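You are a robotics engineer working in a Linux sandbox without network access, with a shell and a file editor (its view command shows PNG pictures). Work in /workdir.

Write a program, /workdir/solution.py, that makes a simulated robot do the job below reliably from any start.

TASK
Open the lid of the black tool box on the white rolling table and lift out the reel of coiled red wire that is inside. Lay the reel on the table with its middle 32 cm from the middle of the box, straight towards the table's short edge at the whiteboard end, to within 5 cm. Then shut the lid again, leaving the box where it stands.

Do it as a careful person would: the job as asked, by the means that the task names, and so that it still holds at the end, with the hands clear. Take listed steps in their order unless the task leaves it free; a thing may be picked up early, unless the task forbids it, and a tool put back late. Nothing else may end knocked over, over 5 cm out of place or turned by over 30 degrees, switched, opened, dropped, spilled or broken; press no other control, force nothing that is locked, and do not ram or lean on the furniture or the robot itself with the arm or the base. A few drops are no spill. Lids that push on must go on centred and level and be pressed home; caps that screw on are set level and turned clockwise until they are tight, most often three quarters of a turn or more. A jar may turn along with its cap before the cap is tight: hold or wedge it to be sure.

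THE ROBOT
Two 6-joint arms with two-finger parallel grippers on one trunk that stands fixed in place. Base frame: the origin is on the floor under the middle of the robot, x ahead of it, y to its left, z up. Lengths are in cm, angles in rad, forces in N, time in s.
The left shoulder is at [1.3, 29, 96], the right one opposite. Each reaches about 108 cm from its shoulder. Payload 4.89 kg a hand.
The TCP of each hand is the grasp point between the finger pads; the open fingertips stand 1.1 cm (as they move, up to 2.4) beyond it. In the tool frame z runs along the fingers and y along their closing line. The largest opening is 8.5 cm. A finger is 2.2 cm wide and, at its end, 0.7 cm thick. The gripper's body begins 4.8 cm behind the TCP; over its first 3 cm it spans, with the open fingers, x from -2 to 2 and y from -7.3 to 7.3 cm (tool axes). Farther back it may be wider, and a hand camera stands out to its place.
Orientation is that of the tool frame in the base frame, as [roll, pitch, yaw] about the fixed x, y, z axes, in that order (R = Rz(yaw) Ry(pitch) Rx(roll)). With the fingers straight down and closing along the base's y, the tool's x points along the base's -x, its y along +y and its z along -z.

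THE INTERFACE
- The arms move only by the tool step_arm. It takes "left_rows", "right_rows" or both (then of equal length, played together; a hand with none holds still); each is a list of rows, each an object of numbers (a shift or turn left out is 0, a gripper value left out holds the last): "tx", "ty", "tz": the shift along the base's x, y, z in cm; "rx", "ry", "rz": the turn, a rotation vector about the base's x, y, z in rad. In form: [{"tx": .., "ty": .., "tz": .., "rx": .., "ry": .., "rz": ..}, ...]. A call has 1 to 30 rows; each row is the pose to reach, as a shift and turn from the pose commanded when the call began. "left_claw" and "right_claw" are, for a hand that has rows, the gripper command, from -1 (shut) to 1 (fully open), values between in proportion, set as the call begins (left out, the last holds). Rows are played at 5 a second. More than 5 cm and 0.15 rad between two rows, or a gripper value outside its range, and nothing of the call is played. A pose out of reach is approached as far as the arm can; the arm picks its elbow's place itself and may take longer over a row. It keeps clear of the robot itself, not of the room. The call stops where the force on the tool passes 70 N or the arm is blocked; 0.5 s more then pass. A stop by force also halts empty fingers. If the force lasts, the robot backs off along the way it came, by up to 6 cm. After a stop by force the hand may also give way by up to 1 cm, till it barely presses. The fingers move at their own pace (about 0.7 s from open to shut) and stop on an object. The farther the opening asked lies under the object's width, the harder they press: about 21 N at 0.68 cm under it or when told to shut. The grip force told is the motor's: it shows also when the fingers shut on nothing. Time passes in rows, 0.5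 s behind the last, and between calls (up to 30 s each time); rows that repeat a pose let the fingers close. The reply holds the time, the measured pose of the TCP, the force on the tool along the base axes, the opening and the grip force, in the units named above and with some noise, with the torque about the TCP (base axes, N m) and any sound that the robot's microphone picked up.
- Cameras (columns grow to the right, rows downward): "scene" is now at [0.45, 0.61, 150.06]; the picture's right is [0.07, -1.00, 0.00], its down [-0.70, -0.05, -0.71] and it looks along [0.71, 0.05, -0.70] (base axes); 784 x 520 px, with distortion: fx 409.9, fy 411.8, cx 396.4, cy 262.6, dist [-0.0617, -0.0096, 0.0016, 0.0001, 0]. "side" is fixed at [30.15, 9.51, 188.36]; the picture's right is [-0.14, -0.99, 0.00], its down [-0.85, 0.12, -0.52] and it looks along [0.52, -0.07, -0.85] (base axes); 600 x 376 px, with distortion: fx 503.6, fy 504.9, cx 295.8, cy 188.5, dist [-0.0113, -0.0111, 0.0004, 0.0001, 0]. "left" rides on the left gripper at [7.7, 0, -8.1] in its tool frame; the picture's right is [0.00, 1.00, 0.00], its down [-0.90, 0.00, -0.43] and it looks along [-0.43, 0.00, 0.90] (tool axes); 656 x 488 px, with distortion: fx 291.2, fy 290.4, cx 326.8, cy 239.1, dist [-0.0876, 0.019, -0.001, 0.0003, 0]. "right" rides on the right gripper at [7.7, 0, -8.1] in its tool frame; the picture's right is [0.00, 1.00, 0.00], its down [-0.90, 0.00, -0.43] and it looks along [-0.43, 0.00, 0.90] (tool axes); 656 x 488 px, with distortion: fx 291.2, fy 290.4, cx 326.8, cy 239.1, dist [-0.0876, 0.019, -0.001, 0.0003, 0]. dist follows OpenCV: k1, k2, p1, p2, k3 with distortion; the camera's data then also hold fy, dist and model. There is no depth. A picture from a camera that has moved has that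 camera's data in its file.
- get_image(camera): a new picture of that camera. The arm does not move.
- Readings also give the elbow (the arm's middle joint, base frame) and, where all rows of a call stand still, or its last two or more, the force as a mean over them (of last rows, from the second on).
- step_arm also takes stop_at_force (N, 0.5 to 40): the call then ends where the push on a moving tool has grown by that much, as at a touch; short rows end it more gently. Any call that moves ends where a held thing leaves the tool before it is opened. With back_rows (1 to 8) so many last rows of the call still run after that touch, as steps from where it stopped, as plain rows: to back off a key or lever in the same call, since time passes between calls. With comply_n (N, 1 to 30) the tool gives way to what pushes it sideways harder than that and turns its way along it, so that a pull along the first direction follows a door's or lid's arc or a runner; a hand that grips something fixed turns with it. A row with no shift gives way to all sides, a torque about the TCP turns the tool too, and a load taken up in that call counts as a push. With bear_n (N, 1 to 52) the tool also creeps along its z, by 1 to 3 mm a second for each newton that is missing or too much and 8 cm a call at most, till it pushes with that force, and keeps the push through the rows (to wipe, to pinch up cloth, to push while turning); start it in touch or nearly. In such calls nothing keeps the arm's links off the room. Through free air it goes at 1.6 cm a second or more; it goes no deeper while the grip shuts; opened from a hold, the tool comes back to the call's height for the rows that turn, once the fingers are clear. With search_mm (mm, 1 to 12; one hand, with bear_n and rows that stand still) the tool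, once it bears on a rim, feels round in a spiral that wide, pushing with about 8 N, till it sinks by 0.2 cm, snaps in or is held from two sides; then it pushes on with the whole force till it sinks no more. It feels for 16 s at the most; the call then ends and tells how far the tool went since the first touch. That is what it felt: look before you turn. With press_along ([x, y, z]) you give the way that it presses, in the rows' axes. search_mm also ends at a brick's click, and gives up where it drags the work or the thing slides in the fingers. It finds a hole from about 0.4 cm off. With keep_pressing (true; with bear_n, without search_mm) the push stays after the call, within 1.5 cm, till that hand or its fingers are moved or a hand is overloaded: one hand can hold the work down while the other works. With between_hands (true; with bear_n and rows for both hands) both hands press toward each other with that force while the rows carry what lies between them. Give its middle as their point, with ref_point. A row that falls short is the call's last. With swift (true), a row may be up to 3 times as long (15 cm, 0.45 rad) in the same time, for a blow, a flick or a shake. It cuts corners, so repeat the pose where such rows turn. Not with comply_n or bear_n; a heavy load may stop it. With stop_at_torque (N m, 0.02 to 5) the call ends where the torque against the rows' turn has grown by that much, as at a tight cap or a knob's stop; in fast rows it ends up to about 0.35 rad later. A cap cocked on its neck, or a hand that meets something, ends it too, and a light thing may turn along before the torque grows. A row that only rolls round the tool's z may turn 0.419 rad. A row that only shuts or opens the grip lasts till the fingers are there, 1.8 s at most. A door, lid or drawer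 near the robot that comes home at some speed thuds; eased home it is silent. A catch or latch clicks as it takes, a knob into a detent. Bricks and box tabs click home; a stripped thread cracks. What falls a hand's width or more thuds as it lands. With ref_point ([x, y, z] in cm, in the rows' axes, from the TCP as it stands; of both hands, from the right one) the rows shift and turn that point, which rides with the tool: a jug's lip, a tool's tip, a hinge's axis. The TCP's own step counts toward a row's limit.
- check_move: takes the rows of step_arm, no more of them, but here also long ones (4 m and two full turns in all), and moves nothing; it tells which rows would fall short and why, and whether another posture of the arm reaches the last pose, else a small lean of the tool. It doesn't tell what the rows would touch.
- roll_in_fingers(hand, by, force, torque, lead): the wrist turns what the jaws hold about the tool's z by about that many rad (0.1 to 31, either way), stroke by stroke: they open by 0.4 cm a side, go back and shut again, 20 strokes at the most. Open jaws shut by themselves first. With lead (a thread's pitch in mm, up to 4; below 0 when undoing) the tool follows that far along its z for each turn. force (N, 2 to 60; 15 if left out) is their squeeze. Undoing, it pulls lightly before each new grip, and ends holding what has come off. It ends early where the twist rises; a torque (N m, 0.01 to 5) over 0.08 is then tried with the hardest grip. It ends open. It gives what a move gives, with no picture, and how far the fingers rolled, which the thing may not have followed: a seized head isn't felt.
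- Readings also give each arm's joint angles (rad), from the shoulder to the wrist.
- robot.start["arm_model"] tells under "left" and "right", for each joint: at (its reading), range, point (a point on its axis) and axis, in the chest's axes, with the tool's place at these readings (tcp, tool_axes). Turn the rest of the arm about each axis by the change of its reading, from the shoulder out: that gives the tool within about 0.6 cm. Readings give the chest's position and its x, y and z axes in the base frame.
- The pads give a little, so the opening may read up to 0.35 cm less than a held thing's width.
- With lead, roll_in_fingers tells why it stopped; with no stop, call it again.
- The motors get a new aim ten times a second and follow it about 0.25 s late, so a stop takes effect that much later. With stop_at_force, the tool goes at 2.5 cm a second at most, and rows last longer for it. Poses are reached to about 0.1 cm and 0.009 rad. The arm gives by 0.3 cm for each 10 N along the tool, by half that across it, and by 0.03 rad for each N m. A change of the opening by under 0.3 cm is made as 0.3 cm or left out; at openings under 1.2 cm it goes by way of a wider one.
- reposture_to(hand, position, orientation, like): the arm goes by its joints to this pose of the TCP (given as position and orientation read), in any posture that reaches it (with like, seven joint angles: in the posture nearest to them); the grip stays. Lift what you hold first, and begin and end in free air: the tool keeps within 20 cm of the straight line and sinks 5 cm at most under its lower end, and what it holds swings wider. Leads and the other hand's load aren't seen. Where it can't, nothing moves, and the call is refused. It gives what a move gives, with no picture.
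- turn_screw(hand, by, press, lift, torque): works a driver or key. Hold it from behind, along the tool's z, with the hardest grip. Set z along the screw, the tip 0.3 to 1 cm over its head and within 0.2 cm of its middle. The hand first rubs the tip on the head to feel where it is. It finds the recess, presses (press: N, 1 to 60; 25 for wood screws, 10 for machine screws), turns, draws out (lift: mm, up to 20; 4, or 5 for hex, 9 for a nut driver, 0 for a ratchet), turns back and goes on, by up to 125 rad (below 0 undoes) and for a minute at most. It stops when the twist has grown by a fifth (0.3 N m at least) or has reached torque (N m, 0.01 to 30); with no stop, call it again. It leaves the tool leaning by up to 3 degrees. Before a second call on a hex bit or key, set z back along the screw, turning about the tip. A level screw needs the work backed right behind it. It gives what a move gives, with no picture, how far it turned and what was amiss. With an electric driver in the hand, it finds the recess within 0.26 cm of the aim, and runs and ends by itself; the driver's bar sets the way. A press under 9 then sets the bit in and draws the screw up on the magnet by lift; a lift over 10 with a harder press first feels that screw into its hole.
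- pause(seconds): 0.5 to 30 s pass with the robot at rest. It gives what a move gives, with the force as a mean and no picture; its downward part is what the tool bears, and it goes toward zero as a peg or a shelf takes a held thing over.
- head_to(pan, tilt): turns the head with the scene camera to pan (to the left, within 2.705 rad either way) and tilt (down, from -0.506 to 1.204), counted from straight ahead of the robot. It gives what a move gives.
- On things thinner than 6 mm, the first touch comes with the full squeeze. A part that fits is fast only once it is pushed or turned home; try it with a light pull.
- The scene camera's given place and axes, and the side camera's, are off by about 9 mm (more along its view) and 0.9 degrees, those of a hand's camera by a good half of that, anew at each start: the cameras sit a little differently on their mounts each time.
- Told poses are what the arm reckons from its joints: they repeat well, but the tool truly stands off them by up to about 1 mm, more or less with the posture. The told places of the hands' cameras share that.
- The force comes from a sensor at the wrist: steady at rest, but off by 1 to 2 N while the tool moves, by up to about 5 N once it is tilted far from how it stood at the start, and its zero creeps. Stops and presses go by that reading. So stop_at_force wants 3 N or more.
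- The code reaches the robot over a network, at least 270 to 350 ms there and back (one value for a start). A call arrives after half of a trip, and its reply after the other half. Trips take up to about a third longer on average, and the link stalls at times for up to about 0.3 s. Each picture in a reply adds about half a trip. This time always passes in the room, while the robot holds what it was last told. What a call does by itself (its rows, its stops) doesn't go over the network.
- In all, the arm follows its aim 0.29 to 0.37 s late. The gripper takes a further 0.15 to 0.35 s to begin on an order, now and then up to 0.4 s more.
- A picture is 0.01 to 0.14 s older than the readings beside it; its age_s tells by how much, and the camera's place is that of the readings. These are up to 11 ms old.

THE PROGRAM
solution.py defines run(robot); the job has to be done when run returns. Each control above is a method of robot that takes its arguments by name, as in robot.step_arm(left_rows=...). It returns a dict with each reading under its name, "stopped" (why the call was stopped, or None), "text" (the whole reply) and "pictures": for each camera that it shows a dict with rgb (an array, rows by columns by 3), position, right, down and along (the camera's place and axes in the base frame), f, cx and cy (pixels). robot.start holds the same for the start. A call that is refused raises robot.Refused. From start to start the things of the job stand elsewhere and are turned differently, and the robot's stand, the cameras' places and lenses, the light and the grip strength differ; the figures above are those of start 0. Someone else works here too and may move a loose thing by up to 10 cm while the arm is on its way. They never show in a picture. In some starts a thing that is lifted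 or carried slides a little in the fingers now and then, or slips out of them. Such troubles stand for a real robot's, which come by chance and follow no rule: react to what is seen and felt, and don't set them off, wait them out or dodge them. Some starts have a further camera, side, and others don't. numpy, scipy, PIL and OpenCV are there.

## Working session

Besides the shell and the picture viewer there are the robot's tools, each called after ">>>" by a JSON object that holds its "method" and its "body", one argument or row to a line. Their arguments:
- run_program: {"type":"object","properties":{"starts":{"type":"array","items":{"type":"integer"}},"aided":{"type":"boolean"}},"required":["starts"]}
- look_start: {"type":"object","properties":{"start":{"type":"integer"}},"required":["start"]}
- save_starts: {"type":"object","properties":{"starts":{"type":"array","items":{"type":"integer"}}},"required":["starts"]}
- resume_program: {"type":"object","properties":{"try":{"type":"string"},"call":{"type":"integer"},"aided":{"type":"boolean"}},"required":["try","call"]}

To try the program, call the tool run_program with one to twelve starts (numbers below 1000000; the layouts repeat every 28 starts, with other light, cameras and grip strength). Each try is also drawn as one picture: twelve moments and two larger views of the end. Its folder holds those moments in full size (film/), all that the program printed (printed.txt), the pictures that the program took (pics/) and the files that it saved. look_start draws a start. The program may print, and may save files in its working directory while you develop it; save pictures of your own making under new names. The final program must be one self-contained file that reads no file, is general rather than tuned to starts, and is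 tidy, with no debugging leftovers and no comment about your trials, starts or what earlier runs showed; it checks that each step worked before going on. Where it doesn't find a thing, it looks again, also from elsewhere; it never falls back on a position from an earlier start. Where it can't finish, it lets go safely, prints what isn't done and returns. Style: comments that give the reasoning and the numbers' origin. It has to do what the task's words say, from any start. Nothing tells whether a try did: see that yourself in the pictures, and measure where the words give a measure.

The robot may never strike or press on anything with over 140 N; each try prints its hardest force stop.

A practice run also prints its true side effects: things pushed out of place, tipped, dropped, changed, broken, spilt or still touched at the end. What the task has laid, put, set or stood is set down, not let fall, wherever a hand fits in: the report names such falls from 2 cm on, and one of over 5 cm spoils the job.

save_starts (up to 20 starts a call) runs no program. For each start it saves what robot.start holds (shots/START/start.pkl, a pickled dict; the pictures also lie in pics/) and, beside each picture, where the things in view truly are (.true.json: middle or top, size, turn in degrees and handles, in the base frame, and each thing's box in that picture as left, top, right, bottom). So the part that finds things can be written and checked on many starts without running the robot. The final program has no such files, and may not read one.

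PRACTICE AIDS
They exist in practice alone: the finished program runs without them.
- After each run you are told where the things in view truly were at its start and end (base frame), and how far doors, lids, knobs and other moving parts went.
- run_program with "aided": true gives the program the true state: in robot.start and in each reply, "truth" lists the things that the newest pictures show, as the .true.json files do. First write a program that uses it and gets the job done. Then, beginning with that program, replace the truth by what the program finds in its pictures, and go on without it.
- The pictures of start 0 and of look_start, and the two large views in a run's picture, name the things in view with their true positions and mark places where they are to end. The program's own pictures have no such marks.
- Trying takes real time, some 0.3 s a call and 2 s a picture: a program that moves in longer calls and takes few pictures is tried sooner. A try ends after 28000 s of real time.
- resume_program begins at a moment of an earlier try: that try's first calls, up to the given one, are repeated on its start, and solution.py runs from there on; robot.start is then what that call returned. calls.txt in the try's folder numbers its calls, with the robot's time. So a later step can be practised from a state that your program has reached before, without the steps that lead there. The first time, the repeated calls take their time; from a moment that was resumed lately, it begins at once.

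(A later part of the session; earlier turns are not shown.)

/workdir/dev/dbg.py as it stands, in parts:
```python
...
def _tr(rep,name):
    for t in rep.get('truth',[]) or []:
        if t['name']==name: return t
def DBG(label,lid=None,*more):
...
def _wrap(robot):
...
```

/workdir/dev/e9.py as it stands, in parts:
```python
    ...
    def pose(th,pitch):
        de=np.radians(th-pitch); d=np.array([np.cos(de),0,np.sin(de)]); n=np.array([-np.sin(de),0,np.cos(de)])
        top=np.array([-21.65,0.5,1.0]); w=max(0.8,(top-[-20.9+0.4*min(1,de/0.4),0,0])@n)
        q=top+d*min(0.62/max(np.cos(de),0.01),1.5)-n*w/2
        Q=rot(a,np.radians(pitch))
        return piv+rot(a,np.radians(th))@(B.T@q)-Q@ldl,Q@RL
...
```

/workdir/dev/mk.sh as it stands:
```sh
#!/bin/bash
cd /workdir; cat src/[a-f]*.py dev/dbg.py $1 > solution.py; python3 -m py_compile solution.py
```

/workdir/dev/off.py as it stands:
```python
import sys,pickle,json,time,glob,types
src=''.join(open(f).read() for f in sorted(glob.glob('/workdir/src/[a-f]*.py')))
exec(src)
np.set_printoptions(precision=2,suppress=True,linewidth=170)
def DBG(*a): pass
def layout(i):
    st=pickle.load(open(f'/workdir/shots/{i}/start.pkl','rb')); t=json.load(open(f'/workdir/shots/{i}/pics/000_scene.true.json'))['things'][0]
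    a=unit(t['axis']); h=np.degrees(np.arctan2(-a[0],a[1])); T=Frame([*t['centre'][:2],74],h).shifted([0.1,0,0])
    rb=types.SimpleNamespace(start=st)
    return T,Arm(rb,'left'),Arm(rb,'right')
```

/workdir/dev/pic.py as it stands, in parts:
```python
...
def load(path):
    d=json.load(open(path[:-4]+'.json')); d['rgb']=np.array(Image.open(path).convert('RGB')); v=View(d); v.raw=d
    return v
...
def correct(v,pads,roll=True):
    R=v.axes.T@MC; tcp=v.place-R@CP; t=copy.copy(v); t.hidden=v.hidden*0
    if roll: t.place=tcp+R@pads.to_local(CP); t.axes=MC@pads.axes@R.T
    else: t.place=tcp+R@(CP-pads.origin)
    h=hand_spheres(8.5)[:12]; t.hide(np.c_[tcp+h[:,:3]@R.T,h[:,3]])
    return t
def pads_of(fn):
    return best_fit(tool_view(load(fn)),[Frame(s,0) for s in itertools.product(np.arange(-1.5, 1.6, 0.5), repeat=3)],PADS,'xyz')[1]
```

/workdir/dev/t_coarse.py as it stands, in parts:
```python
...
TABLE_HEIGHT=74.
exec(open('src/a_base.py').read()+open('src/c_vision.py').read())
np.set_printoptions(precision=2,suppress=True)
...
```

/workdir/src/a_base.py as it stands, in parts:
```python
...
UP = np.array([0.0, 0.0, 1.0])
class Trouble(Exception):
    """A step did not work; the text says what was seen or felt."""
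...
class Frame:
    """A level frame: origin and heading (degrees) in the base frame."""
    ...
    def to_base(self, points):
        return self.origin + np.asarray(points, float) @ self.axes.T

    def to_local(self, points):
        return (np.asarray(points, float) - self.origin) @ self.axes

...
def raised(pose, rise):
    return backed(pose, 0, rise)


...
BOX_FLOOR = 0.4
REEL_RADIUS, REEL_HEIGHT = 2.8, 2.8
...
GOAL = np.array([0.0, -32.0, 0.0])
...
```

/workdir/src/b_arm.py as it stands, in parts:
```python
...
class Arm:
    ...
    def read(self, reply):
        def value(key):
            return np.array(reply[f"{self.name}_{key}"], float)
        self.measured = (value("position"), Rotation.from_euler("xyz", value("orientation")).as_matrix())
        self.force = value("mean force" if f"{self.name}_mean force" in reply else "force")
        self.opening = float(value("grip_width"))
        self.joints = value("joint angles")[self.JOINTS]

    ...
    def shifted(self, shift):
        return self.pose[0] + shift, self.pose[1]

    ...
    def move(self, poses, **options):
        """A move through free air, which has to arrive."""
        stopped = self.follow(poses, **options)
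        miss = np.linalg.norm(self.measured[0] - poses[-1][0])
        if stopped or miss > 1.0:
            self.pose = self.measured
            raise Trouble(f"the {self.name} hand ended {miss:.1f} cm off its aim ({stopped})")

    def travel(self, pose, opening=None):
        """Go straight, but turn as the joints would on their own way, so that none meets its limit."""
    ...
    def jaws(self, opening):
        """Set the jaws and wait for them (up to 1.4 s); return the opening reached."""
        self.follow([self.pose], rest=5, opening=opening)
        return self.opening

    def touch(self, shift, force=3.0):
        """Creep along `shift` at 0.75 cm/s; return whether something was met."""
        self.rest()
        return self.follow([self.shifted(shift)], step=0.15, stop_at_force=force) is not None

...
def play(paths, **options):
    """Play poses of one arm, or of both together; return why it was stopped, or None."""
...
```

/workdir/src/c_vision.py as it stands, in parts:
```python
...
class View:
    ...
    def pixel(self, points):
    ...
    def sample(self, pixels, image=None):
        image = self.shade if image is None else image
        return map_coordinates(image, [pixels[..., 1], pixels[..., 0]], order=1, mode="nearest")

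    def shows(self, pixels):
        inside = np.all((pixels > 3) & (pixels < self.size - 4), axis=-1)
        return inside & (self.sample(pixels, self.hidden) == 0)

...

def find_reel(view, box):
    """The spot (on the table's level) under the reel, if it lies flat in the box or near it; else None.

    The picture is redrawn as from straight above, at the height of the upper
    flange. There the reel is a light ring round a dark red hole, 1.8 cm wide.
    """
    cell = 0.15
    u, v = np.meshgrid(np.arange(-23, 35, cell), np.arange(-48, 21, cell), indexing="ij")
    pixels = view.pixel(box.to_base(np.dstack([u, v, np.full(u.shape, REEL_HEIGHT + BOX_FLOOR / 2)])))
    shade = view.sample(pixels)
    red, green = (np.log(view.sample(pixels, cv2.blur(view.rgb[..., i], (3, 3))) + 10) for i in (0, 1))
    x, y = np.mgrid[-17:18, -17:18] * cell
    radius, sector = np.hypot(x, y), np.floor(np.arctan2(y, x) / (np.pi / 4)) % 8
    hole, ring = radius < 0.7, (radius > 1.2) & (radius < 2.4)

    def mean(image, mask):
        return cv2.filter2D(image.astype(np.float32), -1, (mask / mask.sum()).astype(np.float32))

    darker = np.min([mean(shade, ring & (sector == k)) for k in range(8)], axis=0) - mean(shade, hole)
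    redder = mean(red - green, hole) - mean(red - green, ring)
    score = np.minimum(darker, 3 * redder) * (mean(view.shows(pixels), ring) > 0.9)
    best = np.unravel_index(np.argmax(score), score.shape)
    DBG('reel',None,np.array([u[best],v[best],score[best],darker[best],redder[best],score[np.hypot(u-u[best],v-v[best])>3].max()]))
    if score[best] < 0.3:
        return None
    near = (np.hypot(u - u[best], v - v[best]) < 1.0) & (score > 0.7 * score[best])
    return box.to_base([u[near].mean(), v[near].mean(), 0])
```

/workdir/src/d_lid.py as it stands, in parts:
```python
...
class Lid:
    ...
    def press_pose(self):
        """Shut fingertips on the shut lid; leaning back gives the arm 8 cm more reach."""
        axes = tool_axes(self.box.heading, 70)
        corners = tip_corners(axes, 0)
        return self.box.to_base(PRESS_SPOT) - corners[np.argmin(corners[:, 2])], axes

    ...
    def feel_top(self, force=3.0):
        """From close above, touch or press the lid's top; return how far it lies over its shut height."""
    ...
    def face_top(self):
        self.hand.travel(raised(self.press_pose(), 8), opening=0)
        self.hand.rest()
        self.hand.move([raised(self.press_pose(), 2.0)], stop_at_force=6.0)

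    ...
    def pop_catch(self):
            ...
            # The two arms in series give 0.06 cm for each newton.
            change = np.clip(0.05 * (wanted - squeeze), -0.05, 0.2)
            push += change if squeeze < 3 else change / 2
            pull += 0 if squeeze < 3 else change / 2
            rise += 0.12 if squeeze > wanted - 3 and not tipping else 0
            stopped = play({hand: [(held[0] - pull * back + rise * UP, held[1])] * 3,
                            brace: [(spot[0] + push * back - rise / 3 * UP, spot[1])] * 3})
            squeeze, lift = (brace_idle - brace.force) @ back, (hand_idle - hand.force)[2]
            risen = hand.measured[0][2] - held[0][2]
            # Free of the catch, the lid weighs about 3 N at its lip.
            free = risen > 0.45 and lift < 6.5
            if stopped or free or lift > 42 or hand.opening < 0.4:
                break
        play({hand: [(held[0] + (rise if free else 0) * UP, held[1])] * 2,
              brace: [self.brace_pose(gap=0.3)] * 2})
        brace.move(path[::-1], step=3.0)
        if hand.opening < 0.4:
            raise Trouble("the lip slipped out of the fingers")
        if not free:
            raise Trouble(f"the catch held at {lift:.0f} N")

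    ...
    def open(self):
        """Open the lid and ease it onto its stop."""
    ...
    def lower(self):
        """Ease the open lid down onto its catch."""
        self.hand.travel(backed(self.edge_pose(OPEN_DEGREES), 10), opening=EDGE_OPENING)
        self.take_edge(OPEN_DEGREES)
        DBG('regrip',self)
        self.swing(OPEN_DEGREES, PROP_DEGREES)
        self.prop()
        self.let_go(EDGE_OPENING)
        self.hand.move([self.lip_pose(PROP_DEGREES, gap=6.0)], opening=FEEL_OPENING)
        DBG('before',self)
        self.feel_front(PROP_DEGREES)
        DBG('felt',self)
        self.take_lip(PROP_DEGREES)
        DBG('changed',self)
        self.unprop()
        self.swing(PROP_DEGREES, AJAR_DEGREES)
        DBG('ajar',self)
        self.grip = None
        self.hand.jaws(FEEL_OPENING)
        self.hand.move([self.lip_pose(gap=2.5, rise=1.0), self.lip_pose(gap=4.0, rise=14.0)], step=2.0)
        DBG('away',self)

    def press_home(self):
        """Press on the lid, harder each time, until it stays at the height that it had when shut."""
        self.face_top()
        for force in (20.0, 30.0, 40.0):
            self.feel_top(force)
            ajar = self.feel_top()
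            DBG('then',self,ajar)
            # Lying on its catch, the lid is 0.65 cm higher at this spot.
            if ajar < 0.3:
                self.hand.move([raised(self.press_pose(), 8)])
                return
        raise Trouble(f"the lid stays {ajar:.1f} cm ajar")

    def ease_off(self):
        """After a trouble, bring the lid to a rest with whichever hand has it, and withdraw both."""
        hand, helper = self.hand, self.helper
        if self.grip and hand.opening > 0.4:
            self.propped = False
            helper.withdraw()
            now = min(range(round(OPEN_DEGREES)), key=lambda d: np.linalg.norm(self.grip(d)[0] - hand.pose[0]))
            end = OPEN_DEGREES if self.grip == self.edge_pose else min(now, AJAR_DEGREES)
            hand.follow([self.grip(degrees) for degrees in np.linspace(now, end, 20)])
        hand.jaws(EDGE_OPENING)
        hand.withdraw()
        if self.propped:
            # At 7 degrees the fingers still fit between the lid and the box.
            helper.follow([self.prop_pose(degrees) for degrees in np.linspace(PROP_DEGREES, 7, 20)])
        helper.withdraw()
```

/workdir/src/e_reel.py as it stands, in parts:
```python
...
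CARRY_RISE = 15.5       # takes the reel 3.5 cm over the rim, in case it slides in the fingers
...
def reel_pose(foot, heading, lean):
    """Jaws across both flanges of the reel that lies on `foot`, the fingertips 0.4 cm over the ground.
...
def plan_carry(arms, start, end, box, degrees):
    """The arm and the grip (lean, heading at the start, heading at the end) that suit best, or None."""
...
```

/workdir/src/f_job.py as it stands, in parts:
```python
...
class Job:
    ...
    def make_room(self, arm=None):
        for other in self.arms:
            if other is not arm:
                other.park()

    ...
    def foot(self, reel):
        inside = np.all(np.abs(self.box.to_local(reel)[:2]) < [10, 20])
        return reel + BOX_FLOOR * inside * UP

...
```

View /workdir/dev/v.png

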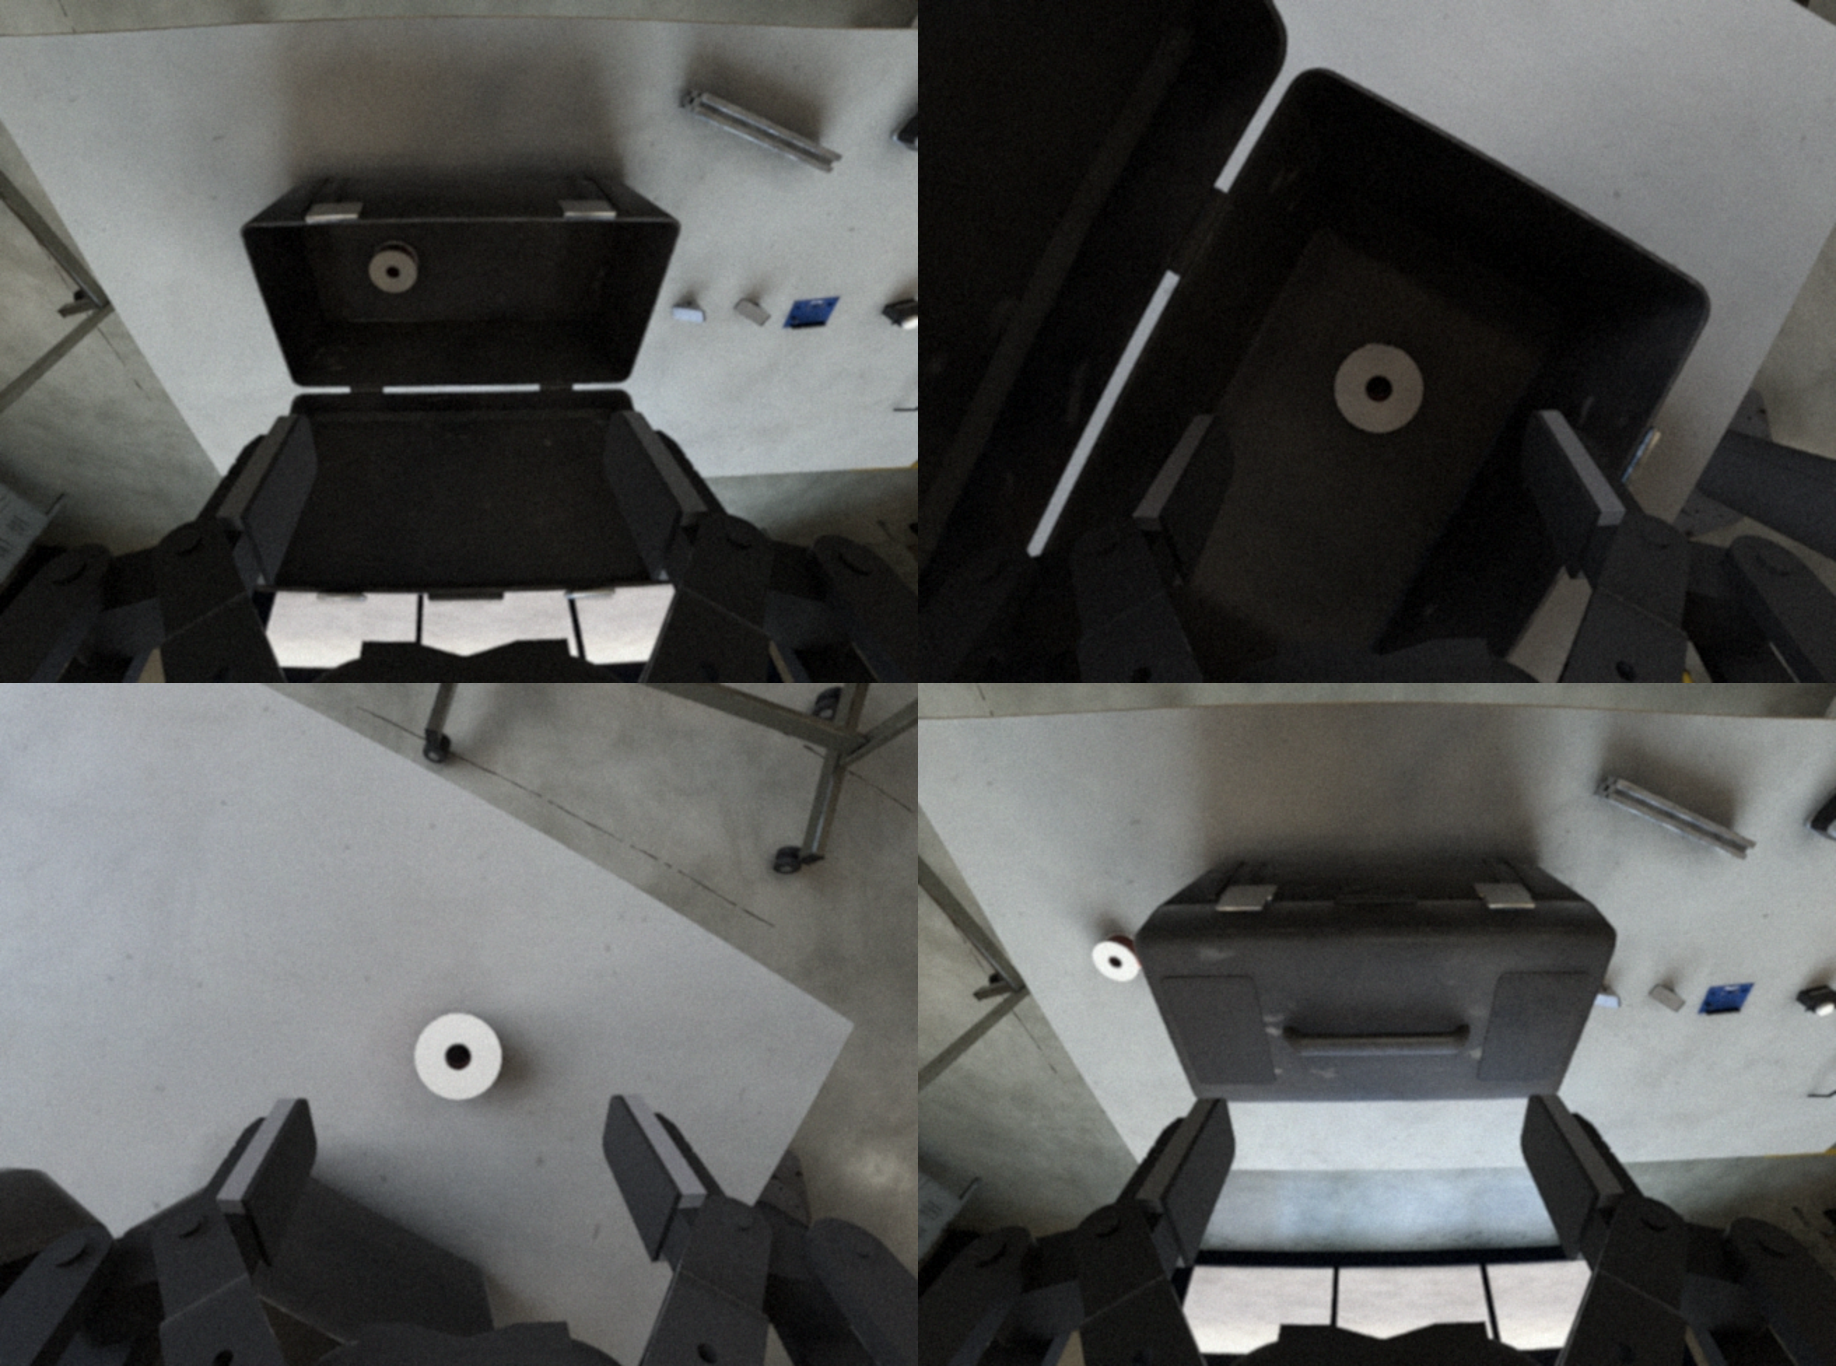

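```bash
cd /workdir && python3 - <<'E'
p='src/d_lid.py'; s=open(p).read()
old=s[s.index("    def press_home(self):"):s.index("    def ease_off")]
new='''    def press_home(self):
        """Feel whether the lid lies as low as it did when shut; if not, press on it, harder each time."""
        self.face_top()
        forces = [20.0, 30.0, 40.0]
        # Lying on its catch, the lid is 0.65 cm higher at this spot.
        while self.feel_top() > 0.3:
            DBG('AJAR',self)
            if not forces:
                raise Trouble("the lid stays ajar")
            self.feel_top(forces.pop(0))
        DBG('then',self,self.hand.pose[0][2]-1-self.press_pose()[0][2])
        self.hand.move([raised(self.press_pose(), 8)])

'''
s=s.replace(old,new)
s=s.replace('''        DBG('ajar',self)
        self.grip = None
''','''        DBG('ajar',self)
        # The arm is stiffer across the fingers than along them, so from here the catch snaps in more softly.
        self.hand.touch(-1.8 * UP, 20.0)
        DBG('home',self)
        self.grip = None
''')
s=s.replace('''        play({hand: [(held[0] + (rise if free''','''        DBG('catch',None,most)
        play({hand: [(held[0] + (rise if free''')
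s=s.replace('''            risen = hand.measured[0][2] - held[0][2]
''','''            risen = hand.measured[0][2] - held[0][2]
            most = max(lift, locals().get('most', 0)) # DBG
''')
open(p,'w').write(s)
E
cat > dev/t9.py <<'E'
exec(open('/workdir/dev/pic.py').read())
from multiprocessing import Pool
def maps(view,box):
    cell = 0.15
    u, v = np.meshgrid(np.arange(-23, 35, cell), np.arange(-48, 21, cell), indexing="ij")
    pixels = view.pixel(box.to_base(np.dstack([u, v, np.full(u.shape, REEL_HEIGHT + BOX_FLOOR / 2)])))
    shade = view.sample(pixels)
    x, y = np.mgrid[-26:27, -26:27] * cell
    radius, sector = np.hypot(x, y), np.floor(np.arctan2(y, x) / (np.pi / 4)) % 8
    def mean(image, mask):
        return cv2.filter2D(image.astype(np.float32), -1, (mask / mask.sum()).astype(np.float32))
    def ring(a,b): return np.array([mean(shade,(radius>a)&(radius<b)&(sector==k)) for k in range(8)])
    fl=ring(1.3,2.4); out=ring(3.1,3.8); hole=mean(shade,radius<.7)
    darker=fl.min(0)-hole; uneven=np.ptp(fl,axis=0); step=np.sort(fl-out,axis=0)
    seen=mean(view.shows(pixels),radius<2.4)>.9
    return u,v,darker*seen,uneven,step
def one(d):
    i=int(d.split('start')[1]); box,L,R=layout(i%28); res=[]
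    for name in ('left','right'):
        fs=sorted(glob.glob(d+f'/pics/*_{name}.png'))
        if len(fs)<3: continue
        pads=pads_of(fs[1])
        for fn in fs[2:]:
            w=correct(load(fn),pads,False); u,v,dk,un,st=maps(w,box)
            s=dk-un
            for k in range(3):
                b=np.unravel_index(np.argmax(s),s.shape)
                res.append((fn,k,u[b],v[b],dk[b],un[b],*st[:,b[0],b[1]])); s=np.where(np.hypot(u-u[b],v-v[b])>3,s,-9)
    return res
if __name__=='__main__':
    ds=sorted(sum([glob.glob(f'runs/{p}_start*') for p in sys.argv[1:]],[]))
    with Pool(6) as p: R=sum(p.map(one,ds),[])
    pickle.dump(R,open('dev/reel.pkl','wb'))
E
nproc; time python3 dev/t9.py 024 025 026
python3 - <<'E'
import pickle,numpy as np
np.set_printoptions(precision=2,suppress=True,linewidth=170)
R=pickle.load(open('/workdir/dev/reel.pkl','rb'))
A=np.array([r[2:] for r in R]); true=(np.hypot(A[:,0],A[:,1]+8)<1.8)|(np.hypot(A[:,0],A[:,1]+32)<2)|(np.hypot(A[:,0],A[:,1]+26)<1)
s=A[:,2]-A[:,3]
print('true',true.sum())
for i in [i for i in np.argsort(s) if true[i]][:14]: print(R[i][0][5:],R[i][1],A[i])
print('false')
for i in [i for i in np.argsort(-s) if not true[i]][:14]: print(R[i][0][5:],R[i][1],A[i])
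print(np.sort(A[true&(s>.5),6])[:10],np.sort(A[true&(s>.5),4])[:10])
E
```

```text
2
true 121
025_start21/pics/161_right.png 0 [ -0.5  -31.35   0.78   0.14   0.25   0.26   0.29   0.4    0.46   1.04   1.05   1.13]
024_start0/pics/115_left.png 0 [ -0.05 -31.95   0.87   0.01   0.15   0.16   0.16   0.21   0.29   0.32   0.92   0.98]
024_start0/pics/110_left.png 0 [ -0.2  -32.1    1.07   0.01   0.24   0.26   0.26   0.29   0.34   0.59   0.6    1.23]
026_start13/pics/170_left.png 0 [ -0.95 -31.2    1.24   0.18   0.29   0.31   0.31   0.44   0.51   1.05   1.27   1.29]
024_start0/pics/106_left.png 0 [ -0.05 -31.95   1.1    0.01   0.21   0.21   0.22   0.27   0.35   0.41   1.05   1.07]
025_start0/pics/163_left.png 0 [  0.1  -32.25   1.11   0.01   0.21   0.22   0.23   0.3    0.42   0.76   1.08   1.1 ]
025_start0/pics/107_left.png 0 [  0.1  -32.25   1.12   0.01   0.21   0.21   0.23   0.28   0.33   0.43   1.05   1.09]
024_start0/pics/081_left.png 0 [ 0.25 -8.1   1.17  0.06  1.01  1.03  1.03  1.05  1.09  1.14  1.15  1.16]
025_start21/pics/105_right.png 0 [ -0.35 -30.9    1.16   0.03   0.27   0.29   0.29   0.32   0.41   0.54   1.13   1.19]
026_start9/pics/180_left.png 0 [ -0.65 -31.65   1.22   0.05   0.28   0.29   0.29   0.37   0.52   1.15   1.31   1.33]
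026_start14/pics/164_right.png 0 [  0.25 -31.2    1.23   0.04   0.29   0.3    0.3    0.36   0.51   1.1    1.16   1.18]
026_start6/pics/219_left.png 0 [  1.45 -32.7    1.21   0.02   0.27   0.28   0.3    0.33   0.59   0.77   1.18   1.35]
026_start6/pics/168_left.png 0 [  1.45 -32.7    1.25   0.04   0.26   0.28   0.3    0.3    0.37   0.57   1.08   1.39]
026_start14/pics/111_right.png 0 [  0.25 -31.05   1.23   0.01   0.26   0.26   0.28   0.28   0.38   0.51   1.09   1.18]
false
025_start24/pics/084_right.png 1 [ 16.6  -43.35   1.     0.1   -0.1   -0.06  -0.03  -0.01  -0.01  -0.01  -0.     0.01]
026_start4/pics/108_left.png 1 [-23.   -10.05   0.64   0.06  -0.04  -0.04  -0.02  -0.02   0.02   0.02   0.04   0.04]
026_start1/pics/110_left.png 1 [  8.05 -48.     0.62   0.07  -0.32  -0.31  -0.27  -0.27  -0.07  -0.05  -0.01   0.01]
026_start13/pics/112_right.png 1 [ 16.6  -48.     0.75   0.23  -0.1   -0.09  -0.06  -0.06  -0.05  -0.04  -0.04  -0.03]
025_start3/pics/100_left.png 1 [-23.   -11.1    0.6    0.08  -0.06  -0.05  -0.02  -0.01   0.01   0.01   0.04   0.04]
026_start1/pics/090_left.png 1 [  3.25 -48.     0.77   0.26  -0.18  -0.18  -0.14  -0.13  -0.1   -0.09  -0.07  -0.07]
024_start3/pics/097_left.png 1 [-23.   -10.5    0.58   0.08  -0.06  -0.05  -0.03  -0.02   0.02   0.02   0.05   0.05]
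026_start2/pics/105_right.png 1 [-11.6  -48.     0.97   0.48  -0.3   -0.29  -0.26  -0.23  -0.    -0.     0.02   0.02]
025_start24/pics/161_left.png 1 [  5.35 -48.     0.65   0.17  -0.21  -0.19  -0.16  -0.15  -0.13  -0.11   0.16   0.18]
026_start1/pics/017_left.png 0 [  3.7  -48.     0.76   0.28  -0.22  -0.22  -0.2   -0.19  -0.14  -0.13  -0.13  -0.12]
026_start8/pics/093_left.png 1 [-23.     8.4    0.55   0.07  -0.08  -0.06  -0.01  -0.01   0.06   0.06   0.07   0.07]
024_start0/pics/081_left.png 1 [  7.   -48.     0.65   0.18  -0.11  -0.1   -0.07  -0.07  -0.01  -0.01  -0.01  -0.  ]
025_start24/pics/079_left.png 1 [  5.35 -48.     0.64   0.16  -0.23  -0.21  -0.17  -0.17  -0.15  -0.12   0.17   0.19]
026_start9/pics/123_right.png 1 [ 14.95 -48.     0.71   0.24  -0.1   -0.09  -0.06  -0.05   0.01   0.01   0.01   0.01]
[0.16 0.18 0.22 0.23 0.23 0.24 0.26 0.26 0.26 0.28] [0.15 0.16 0.21 0.21 0.21 0.22 0.23 0.24 0.24 0.25]
real	0m22.790s
user	0m43.093s
sys	0m0.924s
```

```bash
cd /workdir && sed -i 's/s=dk-un/s=np.minimum((dk-un)\/3,st[3])/' dev/t9.py && python3 dev/t9.py 020 024 025 026
python3 - <<'E'
import pickle,numpy as np
np.set_printoptions(precision=2,suppress=True,linewidth=170)
R=pickle.load(open('/workdir/dev/reel.pkl','rb'))
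R=[r for r in R if '020_' not in r[0]]
A=np.array([r[2:] for r in R]); true=(np.hypot(A[:,0],A[:,1]+8)<1.8)|(np.hypot(A[:,0],A[:,1]+32)<2)|(np.hypot(A[:,0],A[:,1]+26)<1)
s=np.minimum((A[:,2]-A[:,3])/3,A[:,7])
print('true',true.sum())
for i in [i for i in np.argsort(s) if true[i]][:8]: print(R[i][0][5:],R[i][1],round(s[i],2),A[i])
print('false')
for i in [i for i in np.argsort(-s) if not true[i]][:8]: print(R[i][0][5:],R[i][1],round(s[i],2),A[i])
E
```

```text
true 121
025_start21/pics/161_right.png 0 0.21 [ -0.5  -31.35   0.78   0.14   0.25   0.26   0.29   0.4    0.46   1.04   1.05   1.13]
024_start0/pics/115_left.png 0 0.22 [ -0.05 -31.65   0.77   0.03   0.12   0.14   0.15   0.22   0.32   0.33   1.04   1.08]
025_start24/pics/161_left.png 0 0.25 [ -0.2  -31.5    0.94   0.08   0.04   0.14   0.16   0.25   0.5    0.99   1.16   1.25]
025_start24/pics/105_left.png 0 0.27 [ -0.35 -31.65   1.16   0.06   0.14   0.16   0.25   0.27   0.37   0.5    1.11   1.14]
024_start0/pics/106_left.png 0 0.27 [ -0.2  -31.65   0.92   0.04   0.17   0.2    0.21   0.27   0.36   0.46   1.05   1.06]
026_start7/pics/113_left.png 0 0.28 [ -1.1  -30.75   1.25   0.08   0.2    0.22   0.27   0.28   0.34   0.62   1.07   1.38]
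025_start0/pics/107_left.png 0 0.28 [ -0.05 -31.95   0.92   0.04   0.16   0.21   0.21   0.28   0.34   0.48   1.03   1.12]
026_start14/pics/111_right.png 0 0.29 [  0.1  -30.75   1.01   0.05   0.21   0.23   0.28   0.29   0.38   0.55   1.     1.17]
false
026_start4/pics/108_left.png 1 0.09 [-23.    12.9    0.46   0.2   -0.05  -0.03   0.27   0.33   0.52   0.6    1.37   1.38]
026_start8/pics/110_left.png 1 0.09 [-23.    16.35   0.45   0.19  -0.13  -0.12   0.06   0.11   0.47   0.53   1.22   1.24]
026_start12/pics/123_right.png 1 0.04 [-22.4  -15.3    0.21   0.07  -0.08  -0.05  -0.     0.04   0.06   0.06   0.07   0.08]
024_start11/pics/080_right.png 1 0.03 [-23.     3.6    0.17   0.07  -0.04  -0.03   0.02   0.04   0.12   0.12   0.13   0.13]
026_start14/pics/091_right.png 1 0.03 [21.25 -9.    0.13  0.04 -0.42 -0.08  0.04  0.04  0.08  0.11  0.2   0.22]
025_start3/pics/100_left.png 1 0.03 [-23.   -15.6    0.22   0.12  -0.05  -0.04   0.04   0.05   0.05   0.06   0.07   0.07]
026_start4/pics/093_left.png 1 0.03 [-23.     0.45   0.15   0.06  -0.03  -0.01   0.03   0.03   0.04   0.05   0.07   0.07]
024_start11/pics/080_right.png 2 0.03 [-23.     0.15   0.13   0.04  -0.     0.01   0.04   0.05   0.09   0.09   0.09   0.1 ]
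```

```bash
cd /workdir && python3 - <<'E'
p='src/c_vision.py'; s=open(p).read()
old=s[s.index("def find_reel(view, box):"):]
new='''def find_reel(view, box):
    """The spot (on the table's level) under the reel, if it lies flat in the box or near it; else None.

    The picture is redrawn as from straight above, at the height of the upper flange.
    There the reel is an even ring, lighter than box and table, round a dark hole 1.8 cm wide.
    """
    cell = 0.15
    u, v = np.meshgrid(np.arange(-23, 35, cell), np.arange(-48, 21, cell), indexing="ij")
    pixels = view.pixel(box.to_base(np.dstack([u, v, np.full(u.shape, REEL_HEIGHT + BOX_FLOOR / 2)])))
    shade = view.sample(pixels)
    x, y = np.mgrid[-26:27, -26:27] * cell
    radius, sector = np.hypot(x, y), np.floor(np.arctan2(y, x) / (np.pi / 4)) % 8

    def mean(image, mask):
        return cv2.filter2D(image.astype(np.float32), -1, (mask / mask.sum()).astype(np.float32))

    def sectors(inner, outer):
        return np.array([mean(shade, (radius > inner) & (radius < outer) & (sector == k)) for k in range(8)])

    flange = sectors(1.3, 2.4)
    hole = flange.min(axis=0) - np.ptp(flange, axis=0) - mean(shade, radius < 0.7)
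    edge = np.median(flange - sectors(3.1, 3.8), axis=0)
    # The white flange is a third (0.28 in log) lighter than the table; half of that is asked for.
    score = np.minimum(hole / 3, edge) * (mean(view.shows(pixels), radius < 2.4) > 0.9)
    best = np.unravel_index(np.argmax(score), score.shape)
    DBG('reel',None,np.array([u[best],v[best],score[best],hole[best],edge[best],score[np.hypot(u-u[best],v-v[best])>3].max()]))
    if score[best] < 0.14:
        return None
    near = (np.hypot(u - u[best], v - v[best]) < 1.0) & (hole > 0.7 * hole[best])
    return box.to_base([u[near].mean(), v[near].mean(), 0])
'''
s=s.replace(old,new)
open(p,'w').write(s)
E
cat > dev/r7.py <<'E'

def run(robot):
    _wrap(robot)
    job=Job(robot)
    def truth(name):
        for cam in ('side','scene','left','right'):
            if cam=='side' and 'side' not in SIDE: continue
            t=_tr(robot.get_image(camera=cam),name)
            if t: return t
    global SIDE
    SIDE=['side']
    t=truth('tool box lid'); a=t['axis']; h=np.degrees(np.arctan2(-a[0],a[1]))
    job.box=box=Frame([*t['pivot'][:2],74],h).shifted([-10.6,0,0]); job.is_open=True; job.table_heading=h
    reel=box.to_base([0,-8,0])
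    for off in OFFS:
        end=box.to_base([0,off,0])
        plan=plan_carry(job.arms,job.foot(reel),box.to_base(GOAL),box,105)
        print('plan',plan and (plan[0].name,plan[1],plan[2]-h))
        if plan is None: break
        arm,lean,h0,h1=plan; job.make_room(arm)
        pick=reel_pose(job.foot(reel),h0,lean); place=reel_pose(end,h0,lean)
        arm.travel(raised(pick,CARRY_RISE),opening=8.5); arm.move([raised(pick,5)]); arm.move([pick],step=.6,stop_at_force=6.0); print('grip',arm.jaws(0))
        arm.move([raised(pick,1),raised(pick,CARRY_RISE),raised(place,CARRY_RISE)],step=2.5)
        arm.jaws(8.5); robot.pause(seconds=3)
        t=_tr(robot.get_image(camera=arm.name),'wire reel') or truth('wire reel')
        print(off,t and box.to_local(t['centre']),t)
        if not t: break
        reel=np.array([*t['centre'][:2],74])
        if t['centre'][2]>76.2: break
OFFS=[-17.0,-17.8,-18.6,-20.2,-21.0,-21.8]
E
dev/mk.sh dev/r7.py; grep -n "" runs/026_start12/calls.txt | sed -n 55,75p; ls runs/026_start12/pics | grep png
```

```text
55:55 121.7 s step_arm
56:56 122.1 s get_image
57:57 124.5 s step_arm
58:58 129.6 s step_arm
59:59 135.0 s step_arm
60:60 138.3 s step_arm
61:61 140.1 s step_arm
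62:62 140.5 s get_image
63:63 142.9 s step_arm
64:64 147.0 s step_arm
65:65 148.6 s step_arm
66:66 149.0 s get_image
67:67 151.2 s step_arm
68:68 154.0 s step_arm
69:69 155.7 s step_arm
70:70 156.0 s get_image
71:71 158.7 s step_arm
72:72 160.2 s step_arm
73:73 163.9 s step_arm
74:74 166.8 s step_arm
75:75 172.8 s step_arm
000_left.png
000_right.png
000_scene.png
000_side.png
003_left.png
008_right.png
012_scene.png
017_right.png
038_side.png
056_side.png
064_side.png
073_side.png
081_side.png
086_right.png
091_right.png
103_right.png
108_right.png
123_right.png
128_right.png
135_side.png
142_side.png
146_side.png
151_side.png
155_side.png
160_side.png
164_side.png
175_side.png
180_right.png
```

>>> {"method": "resume_program", "body": {
  "try": "runs/026_start12",
  "call": 70,
  "aided": true
}}

```text
start 12: the program ran to its end; ended at 181 s after 10 calls; force stops 0; side effects: wire s1 was dropped, not set down; wire reel was let fall 14 cm into its place; picture: runs/028_start12/film.png
truly, at the start (base frame, cm): tool box lid middle [84.9, -6.0, 90.7], turned to -0.0 degrees (shut 0.0, open 105.0); rolling table top top [98.5, 20.0, 74.0], turned -90.0 degrees
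truly, at the end (base frame, cm): tool box lid middle [102.5, -6.1, 95.7], turned to 105.0 degrees (shut 0.0, open 105.0); wire reel middle [79.8, -21.7, 75.8], turned -84.0 degrees; rolling table top top [98.5, 20.0, 74.0], turned -90.0 degrees; tool box middle [85.0, -6.0, 80.1], turned -90.0 degrees
truly, parts that move: tool box lid turns from 0 (shut) to 105 (open) degrees: -0 at the start, -0 to 105 on the way, 105 at the end
plan ('right', 0, np.float64(60.0))
grip 5.56
   >> 176.2 heard: thud
-17.0 [ -5.2 -15.6   1.8] {'name': 'wire reel', 'centre': [79.8, -21.7, 75.8], 'size': [5.6, 5.5, 2.8], 'yaw': -84.0, 'tilt': 180, 'foot_top_z': [74.4, 77.2]}
plan None
```

```bash
cd /workdir && sed -i 's/^OFFS=.*/import os,random\nrandom.seed(os.urandom(4)); OFFS=[round(random.uniform(-22.6,-16.6),1) for _ in range(6)]/' dev/r7.py && sed -i "s/print(off,t and box.to_local(t\['centre'\]),t)/print('DROP',off,t and (box.to_local(t['centre']),t['yaw'],t.get('tilt')))/" dev/r7.py && dev/mk.sh dev/r7.py
```

```text
(no output)
```

>>> {"method": "resume_program", "body": {
  "try": "runs/026_start12",
  "call": 70,
  "aided": true
}}

```text
start 12: the program ran to its end; ended at 207 s after 19 calls; force stops 0; side effects: wire s1 was dropped, not set down; wire reel was let fall 14 cm into its place; picture: runs/029_start12/film.png
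truly, at the start (base frame, cm): tool box lid middle [84.9, -6.0, 90.7], turned to -0.0 degrees (shut 0.0, open 105.0); rolling table top top [98.5, 20.0, 74.0], turned -90.0 degrees
truly, at the end (base frame, cm): tool box lid middle [102.5, -6.1, 95.7], turned to 105.0 degrees (shut 0.0, open 105.0); wire reel middle [79.0, -28.4, 76.8], turned 87.0 degrees; rolling table top top [98.5, 20.0, 74.0], turned -90.0 degrees; tool box middle [85.0, -6.0, 80.1], turned -90.0 degrees
truly, parts that move: tool box lid turns from 0 (shut) to 105 (open) degrees: -0 at the start, -0 to 105 on the way, 105 at the end
plan ('right', 0, np.float64(60.0))
grip 5.56
   >> 176.2 heard: thud
DROP -17.3 (array([ -0.1, -15.3,   1.8]), 71.0, 180)
plan ('right', 24, np.float64(270.0))
grip 5.56
   >> 202.2 heard: thud
DROP -21.4 (array([ -6. , -22.3,   2.8]), 87.0, 90)
```

>>> {"method": "resume_program", "body": {
  "try": "runs/026_start12",
  "call": 70,
  "aided": true
}}

```text
start 12: the program ran to its end; ended at 227 s after 28 calls; force stops 0; side effects: wire s1 was dropped, not set down; wire reel was let fall 14 cm into its place; picture: runs/030_start12/film.png
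truly, at the start (base frame, cm): tool box lid middle [84.9, -6.0, 90.7], turned to -0.0 degrees (shut 0.0, open 105.0); rolling table top top [98.5, 20.0, 74.0], turned -90.0 degrees
truly, at the end (base frame, cm): tool box lid middle [102.5, -6.1, 95.7], turned to 105.0 degrees (shut 0.0, open 105.0); wire reel middle [82.8, -27.1, 76.8], turned -2.0 degrees; rolling table top top [98.5, 20.0, 74.0], turned -90.0 degrees; tool box middle [85.0, -6.0, 80.1], turned -90.0 degrees
truly, parts that move: tool box lid turns from 0 (shut) to 105 (open) degrees: -0 at the start, -0 to 105 on the way, 105 at the end
plan ('right', 0, np.float64(60.0))
grip 5.56
   >> 176.4 heard: thud
DROP -19.0 (array([ 0.2, -6.5,  1.8]), 92.0, 180)
plan ('right', 0, np.float64(60.0))
grip 5.56
   >> 198.1 heard: thud
DROP -18.7 (array([  0.9, -12.5,   1.8]), -106.0, 0)
plan ('right', 8, np.float64(300.0))
grip 5.56
   >> 222.6 heard: thud
DROP -21.6 (array([ -2.2, -21. ,   2.8]), -2.0, 90)
```

>>> {"method": "resume_program", "body": {
  "try": "runs/026_start12",
  "call": 70,
  "aided": true
}}

```text
start 12: the program crashed; ended at 198 s after 16 calls; force stops 0; side effects: wire s1 was dropped, not set down; wire reel was let fall 11 cm into its place; picture: runs/031_start12/film.png
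truly, at the start (base frame, cm): tool box lid middle [84.9, -6.0, 90.7], turned to -0.0 degrees (shut 0.0, open 105.0); rolling table top top [98.5, 20.0, 74.0], turned -90.0 degrees
truly, at the end (base frame, cm): tool box lid middle [102.5, -6.1, 95.7], turned to 105.0 degrees (shut 0.0, open 105.0); wire reel middle [85.9, -15.6, 75.8], turned 79.0 degrees; rolling table top top [98.5, 20.0, 74.0], turned -90.0 degrees; tool box middle [85.0, -6.0, 80.1], turned -90.0 degrees
truly, parts that move: tool box lid turns from 0 (shut) to 105 (open) degrees: -0 at the start, -0 to 105 on the way, 105 at the end
plan ('right', 0, np.float64(60.0))
grip 5.56
DROP -19.3 (array([ 0.7, -9.6,  1.8]), 81.0, 180)
plan ('right', 0, np.float64(300.0))
grip 5.6
   >> 197.5 heard: thud
Traceback (most recent call last):
  File "solution.py", line 1183, in run
    arm.move([raised(pick,1),raised(pick,CARRY_RISE),raised(place,CARRY_RISE)],step=2.5)
    ~~~~~~~~^^^^^^^^^^^^^^^^^^^^^^^^^^^^^^^^^^^^^^^^^^^^^^^^^^^^^^^^^^^^^^^^^^^^^^^^^^^^
  File "solution.py", line 245, in move
    raise Trouble(f"the {self.name} hand ended {miss:.1f} cm off its aim ({stopped})")
<run_path>.Trouble: the right hand ended 5.3 cm off its aim (stopped in row 8 (right hand): the held thing left the tool; the commanded pose is now the measured one)
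```

>>> {"method": "resume_program", "body": {
  "try": "runs/026_start12",
  "call": 70,
  "aided": true
}}

```text
start 12: the program crashed; ended at 217 s after 25 calls; force stops 0; side effects: wire s1 was dropped, not set down; wire reel was let fall 14 cm into its place; picture: runs/032_start12/film.png
truly, at the start (base frame, cm): tool box lid middle [84.9, -6.0, 90.7], turned to -0.0 degrees (shut 0.0, open 105.0); rolling table top top [98.5, 20.0, 74.0], turned -90.0 degrees
truly, at the end (base frame, cm): tool box lid middle [102.5, -6.1, 95.7], turned to 105.0 degrees (shut 0.0, open 105.0); wire reel middle [85.5, -28.7, 75.4], turned -37.0 degrees; rolling table top top [98.5, 20.0, 74.0], turned -90.0 degrees; tool box middle [85.0, -6.0, 80.1], turned -90.0 degrees
truly, parts that move: tool box lid turns from 0 (shut) to 105 (open) degrees: -0 at the start, -0 to 105 on the way, 105 at the end
plan ('right', 0, np.float64(60.0))
grip 5.56
   >> 176.2 heard: thud
DROP -17.0 (array([  0.4, -16.1,   1.8]), 78.0, 180)
plan ('right', -8, np.float64(90.0))
grip 5.6
   >> 198.4 heard: thud
DROP -21.1 (array([  0.1, -22.4,   1.4]), -33.0, 0)
plan ('right', 24, np.float64(90.0))
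grip 5.56
Traceback (most recent call last):
  File "solution.py", line 1183, in run
    arm.move([raised(pick,1),raised(pick,CARRY_RISE),raised(place,CARRY_RISE)],step=2.5)
    ~~~~~~~~^^^^^^^^^^^^^^^^^^^^^^^^^^^^^^^^^^^^^^^^^^^^^^^^^^^^^^^^^^^^^^^^^^^^^^^^^^^^
  File "solution.py", line 245, in move
    raise Trouble(f"the {self.name} hand ended {miss:.1f} cm off its aim ({stopped})")
<run_path>.Trouble: the right hand ended 4.5 cm off its aim (stopped in row 6 (right hand): the held thing left the tool; the commanded pose is now the measured one)
```

>>> {"method": "resume_program", "body": {
  "try": "runs/026_start12",
  "call": 70,
  "aided": true
}}

```text
start 12: the program crashed; ended at 197 s after 16 calls; force stops 0; side effects: wire s1 was dropped, not set down; wire reel was let fall 14 cm into its place; picture: runs/033_start12/film.png
truly, at the start (base frame, cm): tool box lid middle [84.9, -6.0, 90.7], turned to -0.0 degrees (shut 0.0, open 105.0); rolling table top top [98.5, 20.0, 74.0], turned -90.0 degrees
truly, at the end (base frame, cm): tool box lid middle [102.5, -6.1, 95.7], turned to 105.0 degrees (shut 0.0, open 105.0); wire reel middle [84.8, -29.3, 75.4], turned 80.0 degrees; rolling table top top [98.5, 20.0, 74.0], turned -90.0 degrees; tool box middle [85.0, -6.0, 80.1], turned -90.0 degrees
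truly, parts that move: tool box lid turns from 0 (shut) to 105 (open) degrees: -0 at the start, -0 to 105 on the way, 105 at the end
plan ('right', 0, np.float64(60.0))
grip 5.56
   >> 176.8 heard: thud
DROP -21.4 (array([ -0.4, -23.2,   1.4]), 83.0, 180)
plan ('right', 24, np.float64(90.0))
grip 5.56
Traceback (most recent call last):
  File "solution.py", line 1183, in run
    arm.move([raised(pick,1),raised(pick,CARRY_RISE),raised(place,CARRY_RISE)],step=2.5)
    ~~~~~~~~^^^^^^^^^^^^^^^^^^^^^^^^^^^^^^^^^^^^^^^^^^^^^^^^^^^^^^^^^^^^^^^^^^^^^^^^^^^^
  File "solution.py", line 245, in move
    raise Trouble(f"the {self.name} hand ended {miss:.1f} cm off its aim ({stopped})")
<run_path>.Trouble: the right hand ended 2.3 cm off its aim (stopped in row 8 (right hand): the held thing left the tool; the commanded pose is now the measured one)
```

>>> {"method": "resume_program", "body": {
  "try": "runs/026_start12",
  "call": 70,
  "aided": true
}}

```text
start 12: the program crashed; ended at 217 s after 25 calls; force stops 0; side effects: wire s1 was dropped, not set down; wire reel was let fall 15 cm into its place; picture: runs/034_start12/film.png
truly, at the start (base frame, cm): tool box lid middle [84.9, -6.0, 90.7], turned to -0.0 degrees (shut 0.0, open 105.0); rolling table top top [98.5, 20.0, 74.0], turned -90.0 degrees
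truly, at the end (base frame, cm): tool box lid middle [102.5, -6.1, 95.7], turned to 105.0 degrees (shut 0.0, open 105.0); wire reel middle [85.0, -30.5, 75.4], turned -94.0 degrees; rolling table top top [98.5, 20.0, 74.0], turned -90.0 degrees; tool box middle [85.0, -6.0, 80.1], turned -90.0 degrees
truly, parts that move: tool box lid turns from 0 (shut) to 105 (open) degrees: -0 at the start, -0 to 105 on the way, 105 at the end
plan ('right', 0, np.float64(60.0))
grip 5.56
   >> 176.4 heard: thud
DROP -18.1 (array([ -0.5, -16.1,   1.8]), 103.0, 180)
plan ('right', -8, np.float64(90.0))
grip 5.6
   >> 198.4 heard: thud
DROP -21.1 (array([  0.1, -24.3,   1.4]), -101.0, 0)
plan ('right', 16, np.float64(90.0))
grip 5.6
   >> 216.9 heard: thud
Traceback (most recent call last):
  File "solution.py", line 1183, in run
    arm.move([raised(pick,1),raised(pick,CARRY_RISE),raised(place,CARRY_RISE)],step=2.5)
    ~~~~~~~~^^^^^^^^^^^^^^^^^^^^^^^^^^^^^^^^^^^^^^^^^^^^^^^^^^^^^^^^^^^^^^^^^^^^^^^^^^^^
  File "solution.py", line 245, in move
    raise Trouble(f"the {self.name} hand ended {miss:.1f} cm off its aim ({stopped})")
<run_path>.Trouble: the right hand ended 4.3 cm off its aim (stopped in row 9 (right hand): the held thing left the tool; the commanded pose is now the measured one)
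```

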